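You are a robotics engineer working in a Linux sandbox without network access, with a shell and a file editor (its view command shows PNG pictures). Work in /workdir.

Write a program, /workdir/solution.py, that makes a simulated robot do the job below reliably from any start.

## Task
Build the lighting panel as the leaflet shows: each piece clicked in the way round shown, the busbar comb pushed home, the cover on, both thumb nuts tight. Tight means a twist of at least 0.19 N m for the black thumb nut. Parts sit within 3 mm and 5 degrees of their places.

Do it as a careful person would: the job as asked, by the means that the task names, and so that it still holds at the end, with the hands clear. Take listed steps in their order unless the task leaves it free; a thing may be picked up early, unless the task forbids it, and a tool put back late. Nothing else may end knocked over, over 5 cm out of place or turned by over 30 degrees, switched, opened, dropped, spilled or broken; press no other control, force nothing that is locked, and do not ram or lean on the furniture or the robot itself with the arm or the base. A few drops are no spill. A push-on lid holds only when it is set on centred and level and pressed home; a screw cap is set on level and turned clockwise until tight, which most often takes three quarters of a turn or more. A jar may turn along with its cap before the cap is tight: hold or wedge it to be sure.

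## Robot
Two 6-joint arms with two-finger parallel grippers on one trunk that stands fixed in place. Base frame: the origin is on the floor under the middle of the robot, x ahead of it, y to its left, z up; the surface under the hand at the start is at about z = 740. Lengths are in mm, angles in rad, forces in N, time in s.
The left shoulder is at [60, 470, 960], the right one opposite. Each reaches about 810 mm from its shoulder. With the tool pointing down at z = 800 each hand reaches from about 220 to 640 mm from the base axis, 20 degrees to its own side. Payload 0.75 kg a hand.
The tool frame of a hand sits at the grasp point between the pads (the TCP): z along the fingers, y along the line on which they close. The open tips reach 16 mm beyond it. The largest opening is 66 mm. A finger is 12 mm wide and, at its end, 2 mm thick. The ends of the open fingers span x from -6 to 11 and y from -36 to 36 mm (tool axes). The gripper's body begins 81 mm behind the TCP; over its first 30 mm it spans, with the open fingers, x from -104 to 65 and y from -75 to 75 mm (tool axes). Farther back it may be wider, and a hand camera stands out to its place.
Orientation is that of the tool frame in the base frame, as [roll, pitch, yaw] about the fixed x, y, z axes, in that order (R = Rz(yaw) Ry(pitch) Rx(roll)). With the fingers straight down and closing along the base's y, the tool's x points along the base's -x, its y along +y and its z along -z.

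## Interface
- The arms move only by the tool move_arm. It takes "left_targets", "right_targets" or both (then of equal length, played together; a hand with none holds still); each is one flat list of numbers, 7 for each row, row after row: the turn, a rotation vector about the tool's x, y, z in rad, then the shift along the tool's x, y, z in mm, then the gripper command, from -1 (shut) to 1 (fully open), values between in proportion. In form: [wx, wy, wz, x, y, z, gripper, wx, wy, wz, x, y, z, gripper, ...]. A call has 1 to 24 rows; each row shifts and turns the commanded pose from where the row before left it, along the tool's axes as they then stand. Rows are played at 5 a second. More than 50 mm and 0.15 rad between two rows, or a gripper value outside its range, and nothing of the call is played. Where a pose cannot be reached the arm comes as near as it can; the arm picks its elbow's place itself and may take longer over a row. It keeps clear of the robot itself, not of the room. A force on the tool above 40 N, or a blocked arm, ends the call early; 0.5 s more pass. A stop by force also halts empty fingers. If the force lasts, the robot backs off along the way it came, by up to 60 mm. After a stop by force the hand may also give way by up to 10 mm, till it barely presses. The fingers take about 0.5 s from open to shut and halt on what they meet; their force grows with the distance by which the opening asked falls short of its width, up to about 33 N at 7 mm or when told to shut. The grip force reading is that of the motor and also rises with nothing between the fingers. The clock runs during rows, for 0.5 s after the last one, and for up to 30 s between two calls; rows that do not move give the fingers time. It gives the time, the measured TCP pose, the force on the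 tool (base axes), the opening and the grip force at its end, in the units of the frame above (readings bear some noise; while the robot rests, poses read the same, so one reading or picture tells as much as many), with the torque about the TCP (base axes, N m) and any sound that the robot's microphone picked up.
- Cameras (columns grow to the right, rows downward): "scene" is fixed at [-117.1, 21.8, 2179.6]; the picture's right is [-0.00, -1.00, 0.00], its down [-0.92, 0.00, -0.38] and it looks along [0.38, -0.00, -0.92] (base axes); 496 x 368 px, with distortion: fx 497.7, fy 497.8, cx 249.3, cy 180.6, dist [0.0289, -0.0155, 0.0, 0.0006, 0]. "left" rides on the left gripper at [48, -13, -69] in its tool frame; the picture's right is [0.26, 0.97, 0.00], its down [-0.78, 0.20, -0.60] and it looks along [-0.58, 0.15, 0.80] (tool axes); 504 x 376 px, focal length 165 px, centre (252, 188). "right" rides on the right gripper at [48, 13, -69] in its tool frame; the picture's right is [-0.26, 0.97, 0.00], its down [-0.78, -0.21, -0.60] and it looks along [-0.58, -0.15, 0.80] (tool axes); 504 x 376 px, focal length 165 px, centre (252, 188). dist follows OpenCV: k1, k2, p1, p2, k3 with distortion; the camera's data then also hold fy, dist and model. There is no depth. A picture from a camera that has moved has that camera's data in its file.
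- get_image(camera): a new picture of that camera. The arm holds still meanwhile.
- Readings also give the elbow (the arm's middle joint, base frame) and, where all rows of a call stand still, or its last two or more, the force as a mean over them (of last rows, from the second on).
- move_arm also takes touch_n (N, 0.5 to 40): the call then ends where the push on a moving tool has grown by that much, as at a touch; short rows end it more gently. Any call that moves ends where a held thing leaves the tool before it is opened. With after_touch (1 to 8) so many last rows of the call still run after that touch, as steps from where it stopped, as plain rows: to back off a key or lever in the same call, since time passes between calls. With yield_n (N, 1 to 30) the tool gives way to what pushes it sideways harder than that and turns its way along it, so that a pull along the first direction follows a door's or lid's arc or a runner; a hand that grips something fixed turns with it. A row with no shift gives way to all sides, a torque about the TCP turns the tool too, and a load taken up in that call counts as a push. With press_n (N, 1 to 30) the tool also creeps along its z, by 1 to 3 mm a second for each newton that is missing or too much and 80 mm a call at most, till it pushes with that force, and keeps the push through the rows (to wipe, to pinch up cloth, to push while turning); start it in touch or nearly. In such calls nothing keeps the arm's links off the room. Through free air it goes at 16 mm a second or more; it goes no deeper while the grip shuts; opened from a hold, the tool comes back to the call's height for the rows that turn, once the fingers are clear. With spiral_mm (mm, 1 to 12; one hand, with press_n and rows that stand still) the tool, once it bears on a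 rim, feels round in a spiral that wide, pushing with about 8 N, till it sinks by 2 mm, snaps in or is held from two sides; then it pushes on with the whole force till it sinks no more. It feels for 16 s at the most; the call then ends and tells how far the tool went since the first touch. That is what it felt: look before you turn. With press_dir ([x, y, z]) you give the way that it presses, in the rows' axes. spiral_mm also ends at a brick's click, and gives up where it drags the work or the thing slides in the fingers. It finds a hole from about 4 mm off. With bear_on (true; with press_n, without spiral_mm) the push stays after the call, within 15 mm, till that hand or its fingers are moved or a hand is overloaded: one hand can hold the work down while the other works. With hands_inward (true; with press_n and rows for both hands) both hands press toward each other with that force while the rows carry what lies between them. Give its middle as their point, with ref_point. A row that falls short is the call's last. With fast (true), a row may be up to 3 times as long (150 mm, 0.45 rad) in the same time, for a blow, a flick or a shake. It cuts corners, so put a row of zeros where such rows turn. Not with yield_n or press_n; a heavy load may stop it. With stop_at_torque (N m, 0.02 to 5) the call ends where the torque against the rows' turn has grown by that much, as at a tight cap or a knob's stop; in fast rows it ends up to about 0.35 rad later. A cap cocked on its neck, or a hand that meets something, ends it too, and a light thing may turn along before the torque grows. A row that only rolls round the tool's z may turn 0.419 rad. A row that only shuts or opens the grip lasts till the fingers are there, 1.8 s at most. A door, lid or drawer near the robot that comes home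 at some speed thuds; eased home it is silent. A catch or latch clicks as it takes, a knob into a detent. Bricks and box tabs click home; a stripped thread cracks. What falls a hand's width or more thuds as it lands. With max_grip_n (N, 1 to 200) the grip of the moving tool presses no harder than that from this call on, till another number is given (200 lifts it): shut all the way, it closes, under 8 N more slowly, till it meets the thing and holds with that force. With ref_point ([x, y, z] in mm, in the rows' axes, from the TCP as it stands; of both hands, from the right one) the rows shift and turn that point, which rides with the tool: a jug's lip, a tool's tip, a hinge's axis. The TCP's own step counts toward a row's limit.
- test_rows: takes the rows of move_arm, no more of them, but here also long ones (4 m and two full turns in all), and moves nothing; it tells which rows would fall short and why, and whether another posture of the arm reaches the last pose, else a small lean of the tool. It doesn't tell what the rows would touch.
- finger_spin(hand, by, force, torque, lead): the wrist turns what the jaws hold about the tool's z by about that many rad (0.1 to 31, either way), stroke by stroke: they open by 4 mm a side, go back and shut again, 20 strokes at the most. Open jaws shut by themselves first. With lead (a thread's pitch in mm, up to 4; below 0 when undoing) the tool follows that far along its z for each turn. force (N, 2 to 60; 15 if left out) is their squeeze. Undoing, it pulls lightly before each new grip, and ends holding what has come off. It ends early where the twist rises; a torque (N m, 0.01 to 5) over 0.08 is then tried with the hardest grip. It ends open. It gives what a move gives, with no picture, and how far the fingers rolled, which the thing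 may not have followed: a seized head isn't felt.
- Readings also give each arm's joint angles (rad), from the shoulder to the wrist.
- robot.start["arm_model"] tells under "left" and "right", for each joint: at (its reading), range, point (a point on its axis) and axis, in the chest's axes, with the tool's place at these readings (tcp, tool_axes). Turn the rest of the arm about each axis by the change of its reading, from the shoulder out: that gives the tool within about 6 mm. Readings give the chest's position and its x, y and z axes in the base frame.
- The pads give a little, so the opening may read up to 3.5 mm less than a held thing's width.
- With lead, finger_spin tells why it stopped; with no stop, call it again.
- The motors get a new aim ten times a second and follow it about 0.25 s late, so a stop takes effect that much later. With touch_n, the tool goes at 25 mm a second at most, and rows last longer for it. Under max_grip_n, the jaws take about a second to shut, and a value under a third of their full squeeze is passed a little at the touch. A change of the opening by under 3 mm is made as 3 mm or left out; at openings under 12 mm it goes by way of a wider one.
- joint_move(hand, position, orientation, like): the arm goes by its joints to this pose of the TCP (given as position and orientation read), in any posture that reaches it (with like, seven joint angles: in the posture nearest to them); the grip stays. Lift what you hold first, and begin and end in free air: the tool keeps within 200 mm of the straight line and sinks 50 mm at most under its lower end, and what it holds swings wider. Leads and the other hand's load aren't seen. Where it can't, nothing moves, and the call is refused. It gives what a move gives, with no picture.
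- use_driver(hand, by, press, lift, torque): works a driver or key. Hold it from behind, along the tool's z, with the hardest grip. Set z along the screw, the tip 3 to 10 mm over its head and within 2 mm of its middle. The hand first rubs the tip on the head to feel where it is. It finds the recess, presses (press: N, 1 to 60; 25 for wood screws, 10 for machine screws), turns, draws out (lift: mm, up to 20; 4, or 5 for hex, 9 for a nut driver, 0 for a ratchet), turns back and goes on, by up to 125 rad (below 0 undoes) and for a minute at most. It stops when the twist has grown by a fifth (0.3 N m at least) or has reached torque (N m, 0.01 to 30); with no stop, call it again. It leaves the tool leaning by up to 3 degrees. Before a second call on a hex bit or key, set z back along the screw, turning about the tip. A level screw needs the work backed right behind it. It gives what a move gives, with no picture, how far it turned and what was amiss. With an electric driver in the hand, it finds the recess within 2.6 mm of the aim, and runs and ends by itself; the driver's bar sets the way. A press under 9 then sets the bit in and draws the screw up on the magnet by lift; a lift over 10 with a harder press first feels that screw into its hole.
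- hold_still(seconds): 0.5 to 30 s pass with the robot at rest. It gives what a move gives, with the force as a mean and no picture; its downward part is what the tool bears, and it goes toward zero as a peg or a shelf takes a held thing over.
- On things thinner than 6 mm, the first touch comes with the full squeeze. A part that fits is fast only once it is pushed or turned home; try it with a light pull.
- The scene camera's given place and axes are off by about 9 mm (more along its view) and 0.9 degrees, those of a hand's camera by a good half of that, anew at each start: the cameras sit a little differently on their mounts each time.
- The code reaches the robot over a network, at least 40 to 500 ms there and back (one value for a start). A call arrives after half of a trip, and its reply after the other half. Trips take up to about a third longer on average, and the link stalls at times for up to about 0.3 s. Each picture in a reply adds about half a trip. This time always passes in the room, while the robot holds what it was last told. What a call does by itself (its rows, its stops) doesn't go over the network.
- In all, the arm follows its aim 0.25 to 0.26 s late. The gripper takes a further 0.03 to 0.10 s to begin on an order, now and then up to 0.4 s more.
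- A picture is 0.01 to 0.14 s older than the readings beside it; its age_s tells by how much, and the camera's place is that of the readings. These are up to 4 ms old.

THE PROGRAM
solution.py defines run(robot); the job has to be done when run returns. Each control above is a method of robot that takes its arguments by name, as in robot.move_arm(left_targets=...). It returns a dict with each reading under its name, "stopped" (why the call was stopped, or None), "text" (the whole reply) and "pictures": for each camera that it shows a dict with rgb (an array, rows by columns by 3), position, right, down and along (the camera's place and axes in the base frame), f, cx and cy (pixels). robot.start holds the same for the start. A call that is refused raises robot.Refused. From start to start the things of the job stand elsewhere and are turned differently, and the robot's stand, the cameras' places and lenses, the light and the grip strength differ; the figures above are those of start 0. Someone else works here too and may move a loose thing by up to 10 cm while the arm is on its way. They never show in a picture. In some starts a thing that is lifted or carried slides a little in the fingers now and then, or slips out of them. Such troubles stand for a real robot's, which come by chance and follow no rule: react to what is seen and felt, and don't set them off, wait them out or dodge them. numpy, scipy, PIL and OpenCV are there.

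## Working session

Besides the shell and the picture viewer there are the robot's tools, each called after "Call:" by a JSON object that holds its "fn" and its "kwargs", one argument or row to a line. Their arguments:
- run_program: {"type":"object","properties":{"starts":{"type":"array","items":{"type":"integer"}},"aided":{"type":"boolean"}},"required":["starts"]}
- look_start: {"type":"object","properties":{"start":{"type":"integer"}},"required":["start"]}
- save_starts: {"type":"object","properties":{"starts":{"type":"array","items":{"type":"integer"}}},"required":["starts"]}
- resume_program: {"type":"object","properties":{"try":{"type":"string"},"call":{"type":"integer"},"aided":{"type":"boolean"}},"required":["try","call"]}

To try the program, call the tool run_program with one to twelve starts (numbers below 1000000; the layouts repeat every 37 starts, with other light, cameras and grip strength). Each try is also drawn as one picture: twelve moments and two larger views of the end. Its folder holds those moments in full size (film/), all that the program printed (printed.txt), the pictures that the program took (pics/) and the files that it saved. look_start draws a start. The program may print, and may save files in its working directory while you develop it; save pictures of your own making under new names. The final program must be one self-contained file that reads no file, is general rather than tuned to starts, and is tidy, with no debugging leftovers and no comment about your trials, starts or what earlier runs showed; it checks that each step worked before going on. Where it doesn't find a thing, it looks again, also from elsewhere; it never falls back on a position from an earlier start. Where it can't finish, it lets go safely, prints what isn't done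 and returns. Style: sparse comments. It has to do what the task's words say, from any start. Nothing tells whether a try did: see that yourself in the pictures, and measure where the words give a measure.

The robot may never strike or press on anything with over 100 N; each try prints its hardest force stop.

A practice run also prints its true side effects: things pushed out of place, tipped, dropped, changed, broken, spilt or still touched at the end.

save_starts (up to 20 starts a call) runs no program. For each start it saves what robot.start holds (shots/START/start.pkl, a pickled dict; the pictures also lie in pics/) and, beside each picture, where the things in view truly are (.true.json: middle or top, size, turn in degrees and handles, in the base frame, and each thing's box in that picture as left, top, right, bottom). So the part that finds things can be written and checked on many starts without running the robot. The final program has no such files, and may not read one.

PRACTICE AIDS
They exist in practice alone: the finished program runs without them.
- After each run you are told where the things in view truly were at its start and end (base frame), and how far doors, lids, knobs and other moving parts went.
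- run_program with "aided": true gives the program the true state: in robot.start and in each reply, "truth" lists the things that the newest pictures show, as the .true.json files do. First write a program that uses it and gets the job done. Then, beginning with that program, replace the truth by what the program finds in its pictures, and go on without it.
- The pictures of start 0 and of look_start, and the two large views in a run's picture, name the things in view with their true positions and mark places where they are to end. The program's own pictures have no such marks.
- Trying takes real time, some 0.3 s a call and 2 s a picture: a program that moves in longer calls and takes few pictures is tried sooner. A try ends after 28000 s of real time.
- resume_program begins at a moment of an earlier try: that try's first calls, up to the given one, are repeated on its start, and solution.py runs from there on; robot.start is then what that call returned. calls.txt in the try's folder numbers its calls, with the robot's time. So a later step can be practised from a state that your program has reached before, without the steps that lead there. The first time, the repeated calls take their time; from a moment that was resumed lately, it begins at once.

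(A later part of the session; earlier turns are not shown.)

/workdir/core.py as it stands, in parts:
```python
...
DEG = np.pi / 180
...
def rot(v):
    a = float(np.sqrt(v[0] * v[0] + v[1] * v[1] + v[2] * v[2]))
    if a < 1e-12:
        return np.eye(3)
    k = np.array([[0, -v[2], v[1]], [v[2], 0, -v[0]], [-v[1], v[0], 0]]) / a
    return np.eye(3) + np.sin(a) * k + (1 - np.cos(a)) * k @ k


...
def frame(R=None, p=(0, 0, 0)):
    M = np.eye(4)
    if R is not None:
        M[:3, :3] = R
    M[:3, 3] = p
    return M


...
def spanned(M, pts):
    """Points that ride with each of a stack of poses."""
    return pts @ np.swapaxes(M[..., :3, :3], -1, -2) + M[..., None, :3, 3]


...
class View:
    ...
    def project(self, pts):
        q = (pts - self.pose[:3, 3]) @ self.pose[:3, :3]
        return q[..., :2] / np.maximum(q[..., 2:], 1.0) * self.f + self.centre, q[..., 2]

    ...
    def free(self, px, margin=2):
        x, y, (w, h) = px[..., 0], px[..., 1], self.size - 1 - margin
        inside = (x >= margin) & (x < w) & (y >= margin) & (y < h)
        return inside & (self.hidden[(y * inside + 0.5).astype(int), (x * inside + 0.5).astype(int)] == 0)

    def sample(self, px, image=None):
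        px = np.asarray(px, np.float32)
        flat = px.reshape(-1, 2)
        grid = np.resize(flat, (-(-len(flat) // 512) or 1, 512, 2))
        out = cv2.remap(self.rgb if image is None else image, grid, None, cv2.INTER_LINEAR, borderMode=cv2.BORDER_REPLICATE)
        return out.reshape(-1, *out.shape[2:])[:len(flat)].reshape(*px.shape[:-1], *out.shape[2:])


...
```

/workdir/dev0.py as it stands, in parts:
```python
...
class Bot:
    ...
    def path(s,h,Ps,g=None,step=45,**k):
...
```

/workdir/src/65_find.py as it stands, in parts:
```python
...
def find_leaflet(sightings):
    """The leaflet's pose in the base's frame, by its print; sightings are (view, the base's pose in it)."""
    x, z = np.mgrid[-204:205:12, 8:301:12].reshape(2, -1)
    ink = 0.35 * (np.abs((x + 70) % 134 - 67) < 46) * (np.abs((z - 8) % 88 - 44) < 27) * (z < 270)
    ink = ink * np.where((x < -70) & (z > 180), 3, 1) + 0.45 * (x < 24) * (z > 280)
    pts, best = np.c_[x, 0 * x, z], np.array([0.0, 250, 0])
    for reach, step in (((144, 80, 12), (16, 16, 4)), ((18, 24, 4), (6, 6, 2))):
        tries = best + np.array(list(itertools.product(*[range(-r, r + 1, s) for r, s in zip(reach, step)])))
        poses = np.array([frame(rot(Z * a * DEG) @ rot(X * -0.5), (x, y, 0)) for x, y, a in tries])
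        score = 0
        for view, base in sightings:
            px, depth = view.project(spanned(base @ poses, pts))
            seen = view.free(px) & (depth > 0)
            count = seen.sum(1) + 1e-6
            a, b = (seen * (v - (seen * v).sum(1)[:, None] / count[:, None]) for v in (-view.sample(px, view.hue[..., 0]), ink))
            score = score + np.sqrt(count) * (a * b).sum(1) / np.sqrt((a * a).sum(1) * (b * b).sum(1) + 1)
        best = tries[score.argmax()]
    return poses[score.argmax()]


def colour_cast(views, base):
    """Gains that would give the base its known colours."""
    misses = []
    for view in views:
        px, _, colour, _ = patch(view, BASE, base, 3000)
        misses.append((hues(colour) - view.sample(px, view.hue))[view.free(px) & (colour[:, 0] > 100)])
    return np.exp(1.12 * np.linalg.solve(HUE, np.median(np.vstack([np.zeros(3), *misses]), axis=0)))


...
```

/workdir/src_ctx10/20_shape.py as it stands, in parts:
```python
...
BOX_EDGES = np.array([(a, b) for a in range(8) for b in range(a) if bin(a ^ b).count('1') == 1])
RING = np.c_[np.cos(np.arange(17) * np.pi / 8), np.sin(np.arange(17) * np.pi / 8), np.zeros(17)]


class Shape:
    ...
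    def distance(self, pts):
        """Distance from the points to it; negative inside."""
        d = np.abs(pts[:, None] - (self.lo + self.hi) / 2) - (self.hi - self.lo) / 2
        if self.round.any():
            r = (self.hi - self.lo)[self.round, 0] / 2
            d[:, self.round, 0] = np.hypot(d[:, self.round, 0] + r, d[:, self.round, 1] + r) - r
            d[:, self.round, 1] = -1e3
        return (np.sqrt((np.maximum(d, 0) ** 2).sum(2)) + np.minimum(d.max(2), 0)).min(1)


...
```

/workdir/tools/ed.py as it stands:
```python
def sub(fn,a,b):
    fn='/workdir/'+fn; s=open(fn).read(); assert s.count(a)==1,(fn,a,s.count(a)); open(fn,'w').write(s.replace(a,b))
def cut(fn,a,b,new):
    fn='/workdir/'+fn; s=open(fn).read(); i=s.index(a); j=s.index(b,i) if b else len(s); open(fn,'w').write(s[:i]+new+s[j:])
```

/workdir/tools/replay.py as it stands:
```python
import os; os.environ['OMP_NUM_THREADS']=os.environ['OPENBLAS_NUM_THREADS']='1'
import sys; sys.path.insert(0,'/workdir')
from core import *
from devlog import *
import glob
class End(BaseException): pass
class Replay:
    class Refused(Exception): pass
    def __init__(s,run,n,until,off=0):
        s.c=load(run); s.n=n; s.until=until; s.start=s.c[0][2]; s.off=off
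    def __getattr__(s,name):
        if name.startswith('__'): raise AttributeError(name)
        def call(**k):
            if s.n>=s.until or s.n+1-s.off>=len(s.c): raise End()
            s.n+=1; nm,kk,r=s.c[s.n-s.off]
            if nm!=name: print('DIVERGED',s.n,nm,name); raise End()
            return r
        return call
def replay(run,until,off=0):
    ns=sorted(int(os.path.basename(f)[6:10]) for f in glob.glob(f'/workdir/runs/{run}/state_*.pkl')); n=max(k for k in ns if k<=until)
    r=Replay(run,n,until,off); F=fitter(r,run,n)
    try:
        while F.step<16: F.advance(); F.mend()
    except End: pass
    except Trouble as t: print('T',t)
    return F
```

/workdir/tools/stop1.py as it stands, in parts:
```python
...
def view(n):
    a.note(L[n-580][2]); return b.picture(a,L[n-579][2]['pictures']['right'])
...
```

Call:
{"fn": "run_program", "kwargs": {
  "starts": [402,403,404,405,406,407,408,409,410,411,412,413],
  "aided": true
}}

```text
start 402: the program ran to its end; ended at 2974 s after 1254 calls; force stops 0; side effects: none; picture: runs/061_start402/film.png
truly, at the start (base frame, mm): busbar comb middle [232.0, 136.0, 748.0], turned 99.0 degrees; white panel cover middle [325.0, 431.0, 766.0], turned -91.0 degrees; blue neutral bar middle [466.0, 405.0, 748.0], turned 77.0 degrees; green earth bar middle [617.0, 361.0, 748.0], turned 158.0 degrees; red main switch middle [282.0, -415.0, 758.0], turned 160.0 degrees; black earth leakage trip middle [228.0, -102.0, 758.0], turned 137.0 degrees; green breaker middle [296.0, -266.0, 778.0], turned -95.0 degrees; green breaker middle [364.0, -136.0, 778.0], turned -90.0 degrees; yellow breaker middle [290.0, -329.0, 778.0], turned -89.0 degrees; blue breaker middle [264.0, -190.0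, 778.0], turned -92.0 degrees; blue breaker middle [479.0, -225.0, 778.0], turned -109.0 degrees; grey time switch middle [544.0, -60.0, 758.0], turned 3.0 degrees; white blanking piece middle [374.0, -197.0, 749.0], turned -5.0 degrees; black end stop middle [590.0, -245.0, 745.0], turned -50.0 degrees; black thumb nut middle [521.0, -153.0, 748.0], turned -58.0 degrees; black thumb nut middle [432.0, -294.0, 748.0], turned -35.0 degrees
truly, at the end (base frame, mm): white panel cover middle [375.0, 76.0, 790.0], turned -90.0 degrees; red main switch middle [375.0, 165.0, 784.0], turned -90.0 degrees; black earth leakage trip middle [375.0, 129.0, 784.0], turned -90.0 degrees; green breaker middle [375.0, 84.0, 784.0], turned -90.0 degrees; green breaker middle [375.0, 102.0, 784.0], turned -90.0 degrees; yellow breaker middle [375.0, 66.0, 784.0], turned -90.0 degrees; blue breaker middle [375.0, 30.0, 784.0], turned -90.0 degrees; blue breaker middle [375.0, 48.0, 784.0], turned -90.0 degrees; grey time switch middle [375.0, 3.0, 782.0], turned -90.0 degrees; white blanking piece middle [375.0, -24.0, 779.0], turned -90.0 degrees; black thumb nut middle [375.0, -54.0, 802.0], turned -49.0 degrees; black thumb nut middle [375.0, 204.0, 802.0], turned 118.0 degrees
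Setback: the red main switch slipped.
Setback: the black end stop is not held as was thought.
Setback: the black end stop is not held as was thought.
Setback: the black end stop is not held as was thought.
Setback: the black end stop is not held as was thought.
step 16 call 1254 cpu 316 wall 2416 MB 695

start 403: the simulator could not run this start; take another

start 404: the simulator could not run this start; take another

start 405: the program ran to its end; ended at 2839 s after 1335 calls; force stops 0; side effects: none; picture: runs/061_start405/film.png
truly, at the start (base frame, mm): busbar comb middle [287.0, 109.0, 748.0], turned -102.0 degrees; white panel cover middle [428.0, 470.0, 766.0], turned -97.0 degrees; blue neutral bar middle [584.0, 283.0, 748.0], turned -179.0 degrees; green earth bar middle [601.0, 435.0, 748.0], turned 98.0 degrees; red main switch middle [656.0, -321.0, 758.0], turned -141.0 degrees; black earth leakage trip middle [484.0, -278.0, 758.0], turned -72.0 degrees; green breaker middle [325.0, -196.0, 778.0], turned -85.0 degrees; green breaker middle [497.0, -95.0, 778.0], turned -115.0 degrees; yellow breaker middle [348.0, -271.0, 778.0], turned -101.0 degrees; blue breaker middle [388.0, -88.0, 778.0], turned -93.0 degrees; blue breaker middle [398.0, -152.0, 778.0], turned -96.0 degrees; grey time switch middle [650.0, -120.0, 758.0], turned 95.0 degrees; white blanking piece middle [590.0, 146.0, 749.0], turned 58.0 degrees; black end stop middle [245.0, -175.0, 745.0], turned 166.0 degrees; black thumb nut middle [616.0, -20.0, 748.0], turned -65.0 degrees; black thumb nut middle [450.0, -369.0, 748.0], turned 54.0 degrees
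truly, at the end (base frame, mm): white panel cover middle [426.0, 126.0, 790.0], turned -90.0 degrees; red main switch middle [425.0, 215.0, 784.0], turned -90.0 degrees; black earth leakage trip middle [425.0, 179.0, 784.0], turned -90.0 degrees; green breaker middle [425.0, 152.0, 784.0], turned -90.0 degrees; green breaker middle [425.0, 134.0, 784.0], turned -90.0 degrees; yellow breaker middle [425.0, 116.0, 784.0], turned -90.0 degrees; blue breaker middle [425.0, 98.0, 784.0], turned -90.0 degrees; blue breaker middle [425.0, 80.0, 784.0], turned -90.0 degrees; grey time switch middle [425.0, 53.0, 782.0], turned -90.0 degrees; white blanking piece middle [425.0, 26.0, 779.0], turned -90.0 degrees; black thumb nut middle [425.0, -4.0, 802.0], turned 129.0 degrees; black thumb nut middle [425.0, 254.0, 802.0], turned 174.0 degrees
Setback: the green breaker is not held as was thought.
step 16 call 1335 cpu 311 wall 2405 MB 670

start 406: the simulator could not run this start; take another

start 407: the simulator could not run this start; take another

start 408: the program ran to its end; ended at 2752 s after 1358 calls; force stops 0; side effects: none; picture: runs/061_start408/film.png
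truly, at the start (base frame, mm): busbar comb middle [287.0, 54.0, 748.0], turned -98.0 degrees; white panel cover middle [357.0, 440.0, 766.0], turned 91.0 degrees; blue neutral bar middle [564.0, 581.0, 748.0], turned 64.0 degrees; green earth bar middle [697.0, 364.0, 748.0], turned 134.0 degrees; red main switch middle [557.0, -159.0, 758.0], turned -10.0 degrees; black earth leakage trip middle [277.0, 204.0, 758.0], turned 171.0 degrees; green breaker middle [327.0, -191.0, 778.0], turned -93.0 degrees; green breaker middle [431.0, -83.0, 778.0], turned -76.0 degrees; yellow breaker middle [340.0, -274.0, 778.0], turned -102.0 degrees; blue breaker middle [316.0, -128.0, 778.0], turned -80.0 degrees; blue breaker middle [442.0, -233.0, 778.0], turned -99.0 degrees; grey time switch middle [405.0, -362.0, 758.0], turned 116.0 degrees; white blanking piece middle [587.0, -384.0, 749.0], turned 47.0 degrees; black end stop middle [576.0, 96.0, 745.0], turned 23.0 degrees; black thumb nut middle [340.0, -79.0, 748.0], turned 8.0 degrees; black thumb nut middle [259.0, -266.0, 748.0], turned -69.0 degrees
truly, at the end (base frame, mm): white panel cover middle [424.0, 125.0, 790.0], turned -90.0 degrees; red main switch middle [425.0, 215.0, 784.0], turned -90.0 degrees; black earth leakage trip middle [425.0, 179.0, 784.0], turned -90.0 degrees; green breaker middle [425.0, 134.0, 784.0], turned -90.0 degrees; green breaker middle [425.0, 152.0, 784.0], turned -90.0 degrees; yellow breaker middle [425.0, 116.0, 784.0], turned -90.0 degrees; blue breaker middle [425.0, 98.0, 784.0], turned -90.0 degrees; blue breaker middle [425.0, 80.0, 784.0], turned -90.0 degrees; grey time switch middle [425.0, 53.0, 782.0], turned -90.0 degrees; white blanking piece middle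 [425.0, 26.0, 779.0], turned -90.0 degrees; black thumb nut middle [425.0, 254.0, 802.0], turned -70.0 degrees; black thumb nut middle [425.0, -4.0, 802.0], turned 38.0 degrees
Setback: the green earth bar is not as it was.
Setback: the left arm was stopped: out of reach.
step 16 call 1358 cpu 197 wall 2260 MB 617

start 409: the simulator could not run this start; take another

start 410: the simulator could not run this start; take another

start 411: the program ran to its end; ended at 2519 s after 1226 calls; force stops 0; side effects: none; picture: runs/061_start411/film.png
truly, at the start (base frame, mm): busbar comb middle [289.0, -66.0, 748.0], turned 130.0 degrees; white panel cover middle [385.0, 342.0, 766.0], turned -176.0 degrees; blue neutral bar middle [734.0, 329.0, 748.0], turned 138.0 degrees; green earth bar middle [620.0, 272.0, 748.0], turned 177.0 degrees; red main switch middle [467.0, -375.0, 758.0], turned -138.0 degrees; black earth leakage trip middle [330.0, -439.0, 758.0], turned 30.0 degrees; green breaker middle [303.0, -247.0, 778.0], turned -87.0 degrees; green breaker middle [432.0, -154.0, 778.0], turned -77.0 degrees; yellow breaker middle [325.0, -305.0, 778.0], turned -84.0 degrees; blue breaker middle [282.0, -160.0, 778.0], turned -68.0 degrees; blue breaker middle [434.0, -230.0, 778.0], turned -98.0 degrees; grey time switch middle [580.0, -116.0, 758.0], turned 157.0 degrees; white blanking piece middle [540.0, -251.0, 749.0], turned -163.0 degrees; black end stop middle [577.0, -451.0, 745.0], turned -59.0 degrees; black thumb nut middle [609.0, -214.0, 748.0], turned 26.0 degrees; black thumb nut middle [674.0, -283.0, 748.0], turned -174.0 degrees
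truly, at the end (base frame, mm): white panel cover middle [425.0, 75.0, 790.0], turned -90.0 degrees; red main switch middle [425.0, 165.0, 784.0], turned -90.0 degrees; black earth leakage trip middle [425.0, 129.0, 784.0], turned -90.0 degrees; green breaker middle [425.0, 84.0, 784.0], turned -90.0 degrees; green breaker middle [425.0, 102.0, 784.0], turned -90.0 degrees; yellow breaker middle [425.0, 66.0, 784.0], turned -90.0 degrees; blue breaker middle [425.0, 30.0, 784.0], turned -90.0 degrees; blue breaker middle [425.0, 48.0, 784.0], turned -90.0 degrees; grey time switch middle [425.0, 3.0, 782.0], turned -90.0 degrees; white blanking piece middle [425.0, -24.0, 779.0], turned -90.0 degrees; black thumb nut middle [425.0, 204.0, 802.0], turned 39.0 degrees; black thumb nut middle [425.0, -54.0, 802.0], turned -45.0 degrees
Setback: the cover is not seated.
step 16 call 1226 cpu 227 wall 2173 MB 643

start 412: the simulator could not run this start; take another

start 413: the simulator could not run this start; take another
```

```bash
cd /workdir; free -m; cat /sys/fs/cgroup/memory.max /sys/fs/cgroup/memory.peak /sys/fs/cgroup/memory.events 2>/dev/null; df -h /workdir /tmp | cat; pgrep -af python | cut -c1-120; for d in runs/061_*; do echo $d $(ls $d | wc -l) $(stat -c %y $d/log.txt 2>/dev/null | cut -c12-19) $(grep "== step" $d/log.txt 2>/dev/null | tail -1) "|" $(tail -1 $d/log.txt 2>/dev/null | cut -c1-90); done; cat /tmp/r4.out; cut -c1-260 /tmp/sv6.out
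```

```text
               total        used        free      shared  buff/cache   available
Mem:            3984         343        3685          13         158        3641
Swap:              0           0           0
Filesystem      Size  Used Avail Use% Mounted on
/dev/vda        252G   15G   67G  18% /
/dev/vda        252G   15G   67G  18% /
runs/061_start402 26 21:56:04 == step 15 black thumb nut call 960 view 96 cpu 302 | step 16 call 1254 cpu 316 wall 2416 MB 695
runs/061_start403 5 21:15:34 |
runs/061_start404 5 21:15:33 |
runs/061_start405 26 21:55:53 == step 15 black thumb nut call 977 view 93 cpu 283 | step 16 call 1335 cpu 311 wall 2405 MB 670
runs/061_start406 5 21:15:20 |
runs/061_start407 5 21:15:20 |
runs/061_start408 26 21:53:27 == step 15 black thumb nut call 1029 view 94 cpu 183 | step 16 call 1358 cpu 197 wall 2260 MB 617
runs/061_start409 5 21:15:20 |
runs/061_start410 5 21:15:20 |
runs/061_start411 26 21:52:02 == step 15 black thumb nut call 916 view 88 cpu 199 | step 16 call 1226 cpu 227 wall 2173 MB 643
runs/061_start412 5 21:15:32 |
runs/061_start413 5 21:15:34 |
678 [389. 115. 828.] share 0.49 [144.31   0.79   0.12   0.11]
Setback: the fingers missed the white blanking piece.
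887 [389. 115. 846.] share 0.50 [104.97   0.76   0.14   0.06]
051_start10 views 22 / 23 ok 16 [] missing [] cpu 39 2:[' breaker@[ 497. -175.](n switch 22)'] margins [12, 95, 176, 286, 290]
051_start13 views 23 / 25 ok 15 ['arth bar@[645. 317.](arth bar 13)'] missing ['green earth bar'] cpu 59 18:['arth bar@[645. 317.](arth bar 13)'] [-humb nut] margins [45, 59, 73, 122, 276]
051_start26 views 16 / 18 ok 16 [] missing [] cpu 43 1:['tral bar@[583. 146.](tral bar 28)'] 5:['tral bar@[587. 146.](tral bar 29)'] [-tral bar] margins [31, 37, 144, 163, 171, 252, 275]
051_start27 views 17 / 17 ok 16 [] missing [] cpu 33 3:['bar comb@[262. 167.](bar comb 17)'] margins [71, 92, 127, 199, 202, 232, 272]
051_start3 views 16 / 17 ok 16 ['e trip?switch:0', 'switch?e trip:23'] missing [] cpu 25 margins [0, 23, 110, 120, 252, 293]
051_start35 views 19 / 20 ok 16 [] missing [] cpu 29 margins [0, 8, 83, 117, 242, 271]
051_start7 views 14 / 16 ok 16 [] missing [] cpu 20 margins [0, 23, 26, 72, 102, 111, 127, 165, 223]
051_start6 views 22 / 25 ok 16 [] missing [] cpu 36 margins [18, 63, 90, 203]
052_start17 views 14 / 16 ok 16 [] missing [] cpu 24 margins [11, 54, 128, 181, 217, 218, 272]
052_start11 views 24 / 27 ok 16 [] missing [] cpu 42 margins [4, 52, 66, 114]
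052_start22 views 17 / 19 ok 16 [] missing [] cpu 28 margins [19, 40, 43, 59, 65, 77, 83, 131, 246]
052_start24 views 17 / 19 ok 16 [] missing [] cpu 29 margins [44, 72, 103, 179, 242, 285]
052_start25 views 23 / 26 ok 16 [] missing [] cpu 33 margins [0, 2, 62, 71, 179, 190]
052_start29 views 18 / 20 ok 16 [] missing [] cpu 34 margins [47, 52, 108, 157, 174, 221, 230]
052_start9 views 14 / 16 ok 16 ['end stop@[217. -62.](bar comb 108)'] missing [] cpu 22 8:['end stop@[217. -62.](bar comb 108)'] margins [38, 57, 59, 66, 78, 141, 150, 192, 219]
052_start35 views 26 / 27 ok 16 [] missing [] cpu 40 margins [22, 61, 138]
053_start25 views 18 / 18 ok 15 [] missing ['busbar comb'] cpu 24 margins [1, 94, 118, 130, 157, 179, 188, 280]
053_start28 views 15 / 17 ok 16 [] missing [] cpu 29 margins [24, 40, 217, 241]
053_start31 views 13 / 16 ok 16 [] missing [] cpu 21 margins [8, 11, 12, 23, 95, 151, 164, 192, 232, 291]
053_start30 views 18 / 19 ok 16 [] missing [] cpu 37 margins [12, 13, 230, 277, 293, 294]
053_start34 views 16 / 20 ok 16 [] missing [] cpu 24 2:['ng piece@[276. 197.](ng piece 9)'] [-ng piece] margins [1, 50, 56, 85, 186, 233]
053_start33 views 23 / 25 ok 16 [] missing [] cpu 42 margins [15, 91, 175]
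053_start35 views 22 / 23 ok 16 [] missing [] cpu 30 margins [46, 47, 146, 160, 212, 294]
054_start106 views 12 / 14 ok 16 [] missing [] cpu 11 margins [11, 12, 22, 25, 34, 36, 44, 195, 196, 298]
053_start36 views 21 / 22 ok 16 [] missing [] cpu 30 margins [31, 160, 163, 180, 195]
054_start36 views 21 / 22 ok 16 [] missing [] cpu 29 1:['ng piece@[ 284. -306.]( breaker 11)'] [-ng piece] margins [44, 159, 164, 189, 201]
054_start74 views 24 / 25 ok 16 ['switch?e trip:5', 'e trip?switch:32'] missing [] cpu 40 margins [5, 32, 41, 255]
054_start79 views 20 / 22 ok 16 [] missing [] cpu 33 margins [3, 54, 103, 197, 232, 295]
054_start89 views 15 / 16 ok 16 [] missing [] cpu 21 margins [34, 48, 167, 267]
054_start88 views 45 / 45 ok 16 [] missing [] cpu 56 margins [210, 256, 292]
054_start93 views 23 / 24 ok 16 [] missing [] cpu 30 margins [45, 102, 151]
054_start95 views 16 / 19 ok 16 [] missing [] cpu 25 margins [2, 34, 73, 85, 106, 108, 135, 167, 192, 271, 293]
```

```bash
cd /workdir && dmesg 2>/dev/null | grep -i "out of memory\|oom-kill\|Killed process" | tail -12 | cut -c1-200; ls -la runs/061_start403; cat runs/061_start403/printed.txt | tail -5; python tools/verify.py 061 2>&1 | tail; for s in 402 408 411; do echo == $s; grep -n -B9 -A3 "Setback" runs/061_start$s/log.txt | cut -c1-150 | head -75; done
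```

```text
total 7344
drwxr-xr-x   4 agent agent    4096 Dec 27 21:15 .
drwxr-xr-x 173 agent agent    4096 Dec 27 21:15 ..
drwxr-xr-x   2 agent agent    4096 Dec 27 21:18 .link
-rw-r--r--   1 agent agent 7499173 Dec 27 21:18 calls.pkl
-rw-r--r--   1 agent agent       0 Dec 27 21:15 log.txt
drwxr-xr-x   2 agent agent    4096 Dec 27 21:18 pics
-rw-r--r--   1 agent agent       0 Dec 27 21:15 printed.txt
-rw-r--r--   1 agent agent     957 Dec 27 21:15 solution.py
061_start404 27 calls 72s {} stops [] ['blue neutral bar [-556.  -203.    -8.1] yaw -4 tilt 90', 'green earth bar [-948.  -142.    -8.1] yaw 50 tilt 90', 'red main switch [  3.   23.  -25.4] yaw 36 tilt 90', 'black earth leakage trip [-344.  -387.   -25.4] yaw 72 tilt 90', 'green breaker never', 'green breaker never', 'yellow breaker [-176.  -300.    -5.4] yaw -23 tilt 0', 'blue breaker never', 'blue breaker never', 'grey time switch [-124.  -237.   -23.5] yaw -29 tilt 90', 'white blanking piece [-725.  -390.    -5.1] yaw 48 tilt 0', 'black end stop [-413. -130.  -18.] yaw 9 tilt 90', 'busbar comb [-531.   -39.   -14.2] yaw -178 tilt 0', 'white panel cover [-890.  -328.   -21.8] yaw -5 tilt 0', 'black thumb nut never', 'black thumb nut never']
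061_start405 1335 calls 2839s {'snap': 12} stops [] ['white panel cover [-1.   1.   2.2] yaw 0 tilt 0']
061_start406 27 calls 69s {} stops [] ['blue neutral bar [-653.  -294.    -8.1] yaw 64 tilt 90', 'green earth bar [-793.   117.    -8.1] yaw -29 tilt 90', 'red main switch [ 23.   -5.  -25.4] yaw -137 tilt 90', 'black earth leakage trip [-263.  -216.   -25.4] yaw -172 tilt 90', 'green breaker never', 'green breaker never', 'yellow breaker [-123.  -208.    -5.4] yaw -22 tilt 0', 'blue breaker never', 'blue breaker never', 'grey time switch [-327.    70.   -23.5] yaw -74 tilt 90', 'white blanking piece [-499.    82.   -30.1] yaw 40 tilt 90', 'black end stop [-118. -113.  -18.] yaw -70 tilt 90', 'busbar comb [-538.  -194.   -14.2] yaw 37 tilt 0', 'white panel cover [-918.  -122.   -21.8] yaw -6 tilt 0', 'black thumb nut never', 'black thumb nut never']
061_start407 26 calls 67s {} stops [] ['blue neutral bar [-789.   -21.    -8.1] yaw -60 tilt 90', 'green earth bar [-1002.    103.     -8.1] yaw -64 tilt 90', 'red main switch [ -4.  -21.  -25.4] yaw 106 tilt 90', 'black earth leakage trip [-355.  -118.   -25.4] yaw 77 tilt 90', 'green breaker never', 'green breaker never', 'yellow breaker [-207.  -127.    -5.4] yaw 22 tilt 0', 'blue breaker never', 'blue breaker never', 'grey time switch [-304.   109.   -23.5] yaw -80 tilt 90', 'white blanking piece [-563.  -205.   -30.1] yaw -76 tilt 90', 'black end stop [-570.  111.  -18.] yaw 38 tilt 90', 'busbar comb [-602.  -151.   -14.2] yaw 179 tilt 0', 'white panel cover [-935.  -117.   -21.8] yaw -1 tilt 0', 'black thumb nut never', 'black thumb nut never']
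061_start408 1358 calls 2752s {'snap': 12} stops [] ['white panel cover [ 0.  -1.   2.2] yaw 0 tilt 0']
061_start409 26 calls 64s {} stops [] ['blue neutral bar [-633.    79.    -8.1] yaw -12 tilt 90', 'green earth bar [-560.   -45.    -8.1] yaw 12 tilt 90', 'red main switch [-18.    1.  -25.4] yaw 13 tilt 90', 'black earth leakage trip [ -17.  -245.    -5.4] yaw -3 tilt 0', 'green breaker never', 'green breaker never', 'yellow breaker [ 109.  -193.    -5.4] yaw 9 tilt 0', 'blue breaker never', 'blue breaker never', 'grey time switch [-305.    10.   -23.5] yaw -64 tilt 90', 'white blanking piece [ 94.   33.  -30.1] yaw 80 tilt 90', 'black end stop [-18. -19. -18.] yaw 56 tilt 90', 'busbar comb [-195.  -254.   -14.2] yaw 167 tilt 0', 'white panel cover [-664.  -184.   -21.8] yaw 1 tilt 0', 'black thumb nut never', 'black thumb nut never']
061_start410 26 calls 60s {} stops [] ['blue neutral bar [-544.  -325.    -8.1] yaw 30 tilt 90', 'green earth bar [-755.    62.    -8.1] yaw 2 tilt 90', 'red main switch [ 15.   -3.  -25.4] yaw -158 tilt 90', 'black earth leakage trip [153.  -55.  -25.4] yaw 118 tilt 90', 'green breaker never', 'green breaker never', 'yellow breaker [ -35.  -237.    -5.4] yaw 13 tilt 0', 'blue breaker never', 'blue breaker never', 'grey time switch [-329.    28.   -23.5] yaw 91 tilt 90', 'white blanking piece [-90.  132.  -30.1] yaw 54 tilt 90', 'black end stop [-317. -252.  -18.] yaw -64 tilt 90', 'busbar comb [-318.  -272.   -14.2] yaw 179 tilt 0', 'white panel cover [-816.  -164.   -21.8] yaw 96 tilt 0', 'black thumb nut never', 'black thumb nut never']
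061_start411 1226 calls 2519s {'snap': 12} stops [] ['white panel cover [0.  0.  2.2] yaw 0 tilt 0']
061_start412 25 calls 73s {} stops [] ['blue neutral bar [-544.   191.    -8.1] yaw -83 tilt 90', 'green earth bar [-892.   183.    -8.1] yaw -67 tilt 90', 'red main switch [ 13.  -12.  -25.4] yaw -15 tilt 90', 'black earth leakage trip [-324.   -37.   -25.4] yaw 59 tilt 90', 'green breaker never', 'green breaker never', 'yellow breaker [-225.   -35.    -5.4] yaw 14 tilt 0', 'blue breaker never', 'blue breaker never', 'grey time switch [-381.   231.   -23.5] yaw 29 tilt 90', 'white blanking piece [-608.   -36.   -30.1] yaw -6 tilt 90', 'black end stop [-138.  209.  -18.] yaw 36 tilt 90', 'busbar comb [-521.   -47.   -14.2] yaw -176 tilt 0', 'white panel cover [-859.    35.   -21.8] yaw 164 tilt 0', 'black thumb nut never', 'black thumb nut never']
061_start413 26 calls 76s {} stops [] ['blue neutral bar [-712.    38.    -8.1] yaw 59 tilt 90', 'green earth bar [-878.   145.    -8.1] yaw -64 tilt 90', 'red main switch [-20.    4.   -5.4] yaw 11 tilt 0', 'black earth leakage trip [ 44.  -20.  -25.4] yaw 9 tilt 90', 'green breaker never', 'green breaker never', 'yellow breaker [-130.  -162.    -5.4] yaw -3 tilt 0', 'blue breaker never', 'blue breaker never', 'grey time switch [-348.    97.   -23.5] yaw 37 tilt 90', 'white blanking piece [-141.  -210.   -30.1] yaw -23 tilt 90', 'black end stop [-184.  188.  -18.] yaw -6 tilt 90', 'busbar comb [-460.   147.   -14.2] yaw -160 tilt 0', 'white panel cover [-842.   -64.   -21.8] yaw 173 tilt 0', 'black thumb nut never', 'black thumb nut never']
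== 402
64- == step 2 red main switch call 144 view 14 cpu 82
65-  takeR setR takeR fitR 5 cost 8.81 call 144 tilt 0.0 room 15.17
66-   look 0.67 [6320.7    0.9    0.8    1. ] [-0.2  0.3 -1.8 -0.1  0.1 -0. ] 792.0
67-   near 18 [-0.7 -0.5  0.5  0.   0.5  0.2] [0. 0. 0. 0. 0. 0.]
68-   in width 44.4 45.0
69-   wide 40.02 40.12
70-   held 0.52 0.51 0.52 [-0.3  0.2 -1.7  1.   4.4  0.3] 44.2 2338.49
71-  setR takeR fitR 258 cost 7.77 call 154 tilt 4.0 room 39.37
72-  trouble at call 156
73:Setback: the red main switch slipped.
74-   forget red main switch [ 312.7 -409.3  810.7]
75-  takeR fitR 25 cost 3.79 call 166 tilt 50.0 room 9.78
76-   look 0.65 [4285.2    0.8    0.6    1. ] [-0.3  0.  -1.7  0.4  0.2 -0.3] 1444.03
--
283-   in width 50.9 51.4
284-   held 0.62 0.64 0.62 [ 0.3 -0.1 -1.   0.2 -0.4 -0. ] 50.9 3769.1
285-  fitR 320 cost 1.04 call 491 tilt 20.27 room 55.48
286-   held 0.69 0.69 0.69 [ 0.2 -1.7  0.4 -5.4  0.  -0.3] 50.9 3850.16
287-   panel 0.55 [-0.   0.6  0.1  0.2  0.3  0.1] miss [ 7.6  0.2 76.4  0.3 -5.4  0. ]
288-   hover [ 2.5  0.  55. ] [ 3.2 -0.1 54.9  0.1 -0.2  0.1]
289-   wide 5.81 17.5
290-   held 0.36 0.36 0.52 [-0.3 -0.1  2.4 18.9  0.3 -0.1] 50.9 4052.03
291-  trouble at call 496
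292:Setback: the black end stop is not held as was thought.
293-  setR takeR fitR 320 cost 4.87 call 496 tilt 6.71 room 68.72
294-   held 0.35 0.62 0.62 [-0.1 -0.2 -5.  11.   6.8  0.3] 50.9 4224.58
295-  trouble at call 499
296:Setback: the black end stop is not held as was thought.
297-  fitR 320 cost 1.15 call 499 tilt 19.62 room 57.6
298-   held 0.68 0.7 0.68 [ 0.  -1.8 -0.3 -5.9 -0.  -0.1] 50.9 4251.49
299-   panel 0.54 [0.  0.7 0.  0.1 0.4 0.1] miss [ 7.5  0.4 76.2  0.6 -6.   0.1]
300-   hover [ 2.5  0.  55. ] [ 3.1 -0.8 53.4 -0.8 -0.9  0.2]
301-   wide 5.47 18.63
302-   held 0.35 0.36 0.54 [ 0.4 -0.5 -2.3 21.1 -0.3 -0.6] 50.9 4483.61
303-  trouble at call 508
304:Setback: the black end stop is not held as was thought.
305-  setR takeR fitR 320 cost 4.87 call 508 tilt 4.43 room 66.39
306-   held 0.34 0.56 0.56 [ 0.4 -0.8 -5.9 10.2  5.9  0.7] 50.9 4776.98
307-  trouble at call 511
308:Setback: the black end stop is not held as was thought.
309-  setR takeR fitR 320 cost 7.93 call 511 tilt 16.19 room 80.08
310-   held 0.55 0.62 0.62 [ 1.1 -0.7  5.4  1.8  0.3 -0.3] 50.9 4994.7
311-   down 5 [ 0.1 -0.3 -4.4  0.6 -0.3  0.7] [-0.4  1.2  4.6]
== 408
30-   nudged [ 0.1 -0.6  3.   0.8 -0.3 -0.3]
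31-   bear 1.5 [ 0.  0. -2.] [ 0.2  0.3  0.4  0.3 -0.3 -0. ] [-2.   1.9  5. ]
32-   bear 8 [0.  0.3 0.4] [ 0.3  0.3 -0.2  0.2 -0.2  0. ] [-0.5  0.2  8.4]
33-   bear 15 [ 0.   0.3 -0.2] [ 0.3  0.4 -0.9  0.2 -0.2  0. ] [ 3.7 -2.6 17.1]
34-   bear 20 [ 0.   0.4 -0.9] [ 0.5  0.7 -2.   0.2 -0.2 -0. ] [ 2.8 -1.  22.8]
35- == step 1 green earth bar call 111 view 8 cpu 82
36-  takeL passR passL fitL 241 cost 10.54 call 111 tilt 15.0 room 22.57
37-   forget green earth bar [691.7 366.9 748. ]
38-  trouble at call 114
39:Setback: the green earth bar is not as it was.
40-  drag inf call 121
41-   look 0.63 [2047.6    0.8    0.8    1. ] [ 0.1  0.1 -2.5  0.1  0.2  0.8] 1449.71
42-   drag False [-120.    0.    0.] [-0.2  1.1  0.4  0.3 -0.2  0.2] [ 0.7 -1.   7.2]
43-   dragged [-128.5   -0.   -14.8    0.1    1.9    0. ] [ 5.4 -1.1 -3.3]
44-   forget green earth bar [657.  362.6 748. ]
45-  takeL passR passL fitL 354 cost 12.99 call 132 tilt 45.0 room 12.56
46-   look 0.56 [1534.5    0.7    0.7    1. ] [ 7.7  1.2 -1.3  0.2  0.2 -3.1] 924.83
47-   forget green earth bar [785.8 363.7 748. ]
48-  trouble at call 140
49:Setback: the left arm was stopped: out of reach.
50-  drag inf call 148
51-   look 0.62 [2031.1    0.8    0.7    1. ] [-0.9 -0.3 -2.7  0.1  0.2  0.9] 1699.98
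52-   drag False [-120.    0.    0.] [-0.7  3.   0.5 -0.1  0.2  0.4] [-3.8  0.7  7.5]
== 411
345-   panel 0.39 [ 0.1 -0.9 -0.4  0.1  0.3  0.2] miss [ 0.6  0.9 36.2 -0.5  0.6 -0.3]
346-   hover [ 0.  0. 25.] [ 0.1  0.9 25.3 -0.6  0.7 -0.1]
347-   nudged [-0.5 -0.7 19.3 -0.3  0.5 -0.2]
348-   bear 1.5 [ 0.   0.  14.3] [-0.6 -0.6 12.1  0.1  0.  -0.2] [ 1.6 -2.2  0.1]
349-   bear 1.5 [0.  0.  7.1] [-0.5 -0.5  4.8  0.1  0.  -0.2] [ 1.5 -2.   0.4]
350-   bear 1.5 [ 0.   0.  -0.2] [-0.4 -0.2 -0.5  0.1  0.  -0.2] [ 0.2 -1.6  5.9]
351-   bear 1.5 [ 0.   0.  -5.5] [ 0.2  0.3 -0.9  0.2 -0.2 -0.2] [-2.2  3.  10.2]
352-   placed 0.69 0.69 0.69 [22610.2     0.8     0.6     0.3] [-3.1 -0.3 -1.1  0.8  0.1 -0.1]
353-  trouble at call 593
354:Setback: the cover is not seated.
355-  finish call 593
356-   placed 0.71 0.72 0.71 [11521.9     0.9     0.7     0.7] [-0.7 -0.1 -0.4  0.2  0.5  0.1]
357- == step 14 black thumb nut call 595 view 80 cpu 159
```

```bash
cd /workdir && export OMP_NUM_THREADS=1 OPENBLAS_NUM_THREADS=1; python - <<'E'
import sys; sys.path.insert(0,'tools')
from ed import *
sub('src/20_shape.py','''        """Distance from the points to it; negative inside."""
''','''        """Distance from the points to it; negative inside."""
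        if len(pts) > BLOCK:
            return np.concatenate([self.distance(pts[k:k + BLOCK]) for k in range(0, len(pts), BLOCK)])
''')
sub('src/20_shape.py','''np.zeros(17)]
''','''np.zeros(17)]
BLOCK = 4000
''')
cut('src/65_find.py',"    pts, best = np.c_[x, 0 * x, z], np.array([0.0, 250, 0])","def colour_cast",'''    pts, best = np.c_[x, 0 * x, z], np.array([0.0, 250, 0])

    def match(view, poses):
        px, depth = view.project(spanned(poses, pts))
        seen = view.free(px) & (depth > 0)
        count = seen.sum(1) + 1e-6
        a, b = (seen * (v - (seen * v).sum(1)[:, None] / count[:, None]) for v in (-view.sample(px, view.hue[..., 0]), ink))
        return np.sqrt(count) * (a * b).sum(1) / np.sqrt((a * a).sum(1) * (b * b).sum(1) + 1)

    for reach, step in (((144, 80, 12), (16, 16, 4)), ((18, 24, 4), (6, 6, 2))):
        tries = best + np.array(list(itertools.product(*[range(-r, r + 1, s) for r, s in zip(reach, step)])))
        poses = np.array([frame(rot(Z * a * DEG) @ rot(X * -0.5), (x, y, 0)) for x, y, a in tries])
        score = np.concatenate([sum(match(view, base @ some) for view, base in sightings) for some in np.array_split(poses, 12)])
        best = tries[score.argmax()]
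    return poses[score.argmax()]


''')
E
./build.sh; grep -n "def sweep_room" -A14 src/80_plan.py; timeout 570 python /tmp/m1.py 061_start411 600
```

```text
99:def sweep_room(M, sweep, things):
100-    """The room that fingers, open round a nut, have when rolled both ways from these poses."""
101-    return np.min([clearance(spanned(M @ frame(rot(Z * s * sweep)), hand_points(34)), 0.0, things) for s in BOTH], axis=0)
102-
103-
104-class Plan:
105-    """The cheapest chain of picks, set-downs and handovers that brings a part to its seat."""
106-
107-    def __init__(self, bench, thing, grasps, seat, failures=()):
108-        self.bench, self.thing, self.arms, self.things = bench, thing, list(bench.arms.values()), bench.scenery(thing)
109-        self.holder = next((a for a, arm in enumerate(self.arms) if arm.load is thing), None)
110-        g = self.grasps = grasps if self.holder is None else grasps.including(inv(self.arms[self.holder].hold))
111-        self.slack = np.isinf(g.cost) * 2.5
112-        self.seats = [seat @ turn for turn in thing.kind.turns[::12 if thing.kind is NUT else 1]]
113-        seated = np.array([[self.seating(arm, seat) for seat in self.seats] for arm in self.arms])
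import 94
loaded 189
stock 0.0 328
1 8.0; 2 17.0; 3 22.0; 4 28.0; 5 33.0; 6 33.0; 7 39.0; 8 44.0; 9 44.0; 10 49.0; 11 54.0; 12 60.0; 13 65.0; Setback: the cover is not seated.
14 66.0; 
{'Bench.calibrate': 144, 'Bench.search': 90, 'Fit.__init__': 72, 'core.cast': 61, 'Bench.discover': 53, 'Backdrop.__init__': 53, 'Grasps.__init__': 45, 'Plan.__init__': 44, 'core.sweep_room': 44, 'core.clearance': 40, 'Bench.travel': 34, 'core.find_base': 33, 'Plan.taking': 33, 'Plan.stage': 17, 'Bench.go_and_look': 16, 'Bench.picture': 16, 'Arm.room': 15, 'core.find_mount': 14, 'Arm.solve': 10, 'core.find_leaflet': 9, 'Arm.hide': 5, 'core.guesses': 3, 'core.white_balance': 2, 'Bench.free_places': 0, 'core.hide_fingers': 0, 'core.viewpoints': 0, 'Arm.__init__': 0}
maxrss 413
```

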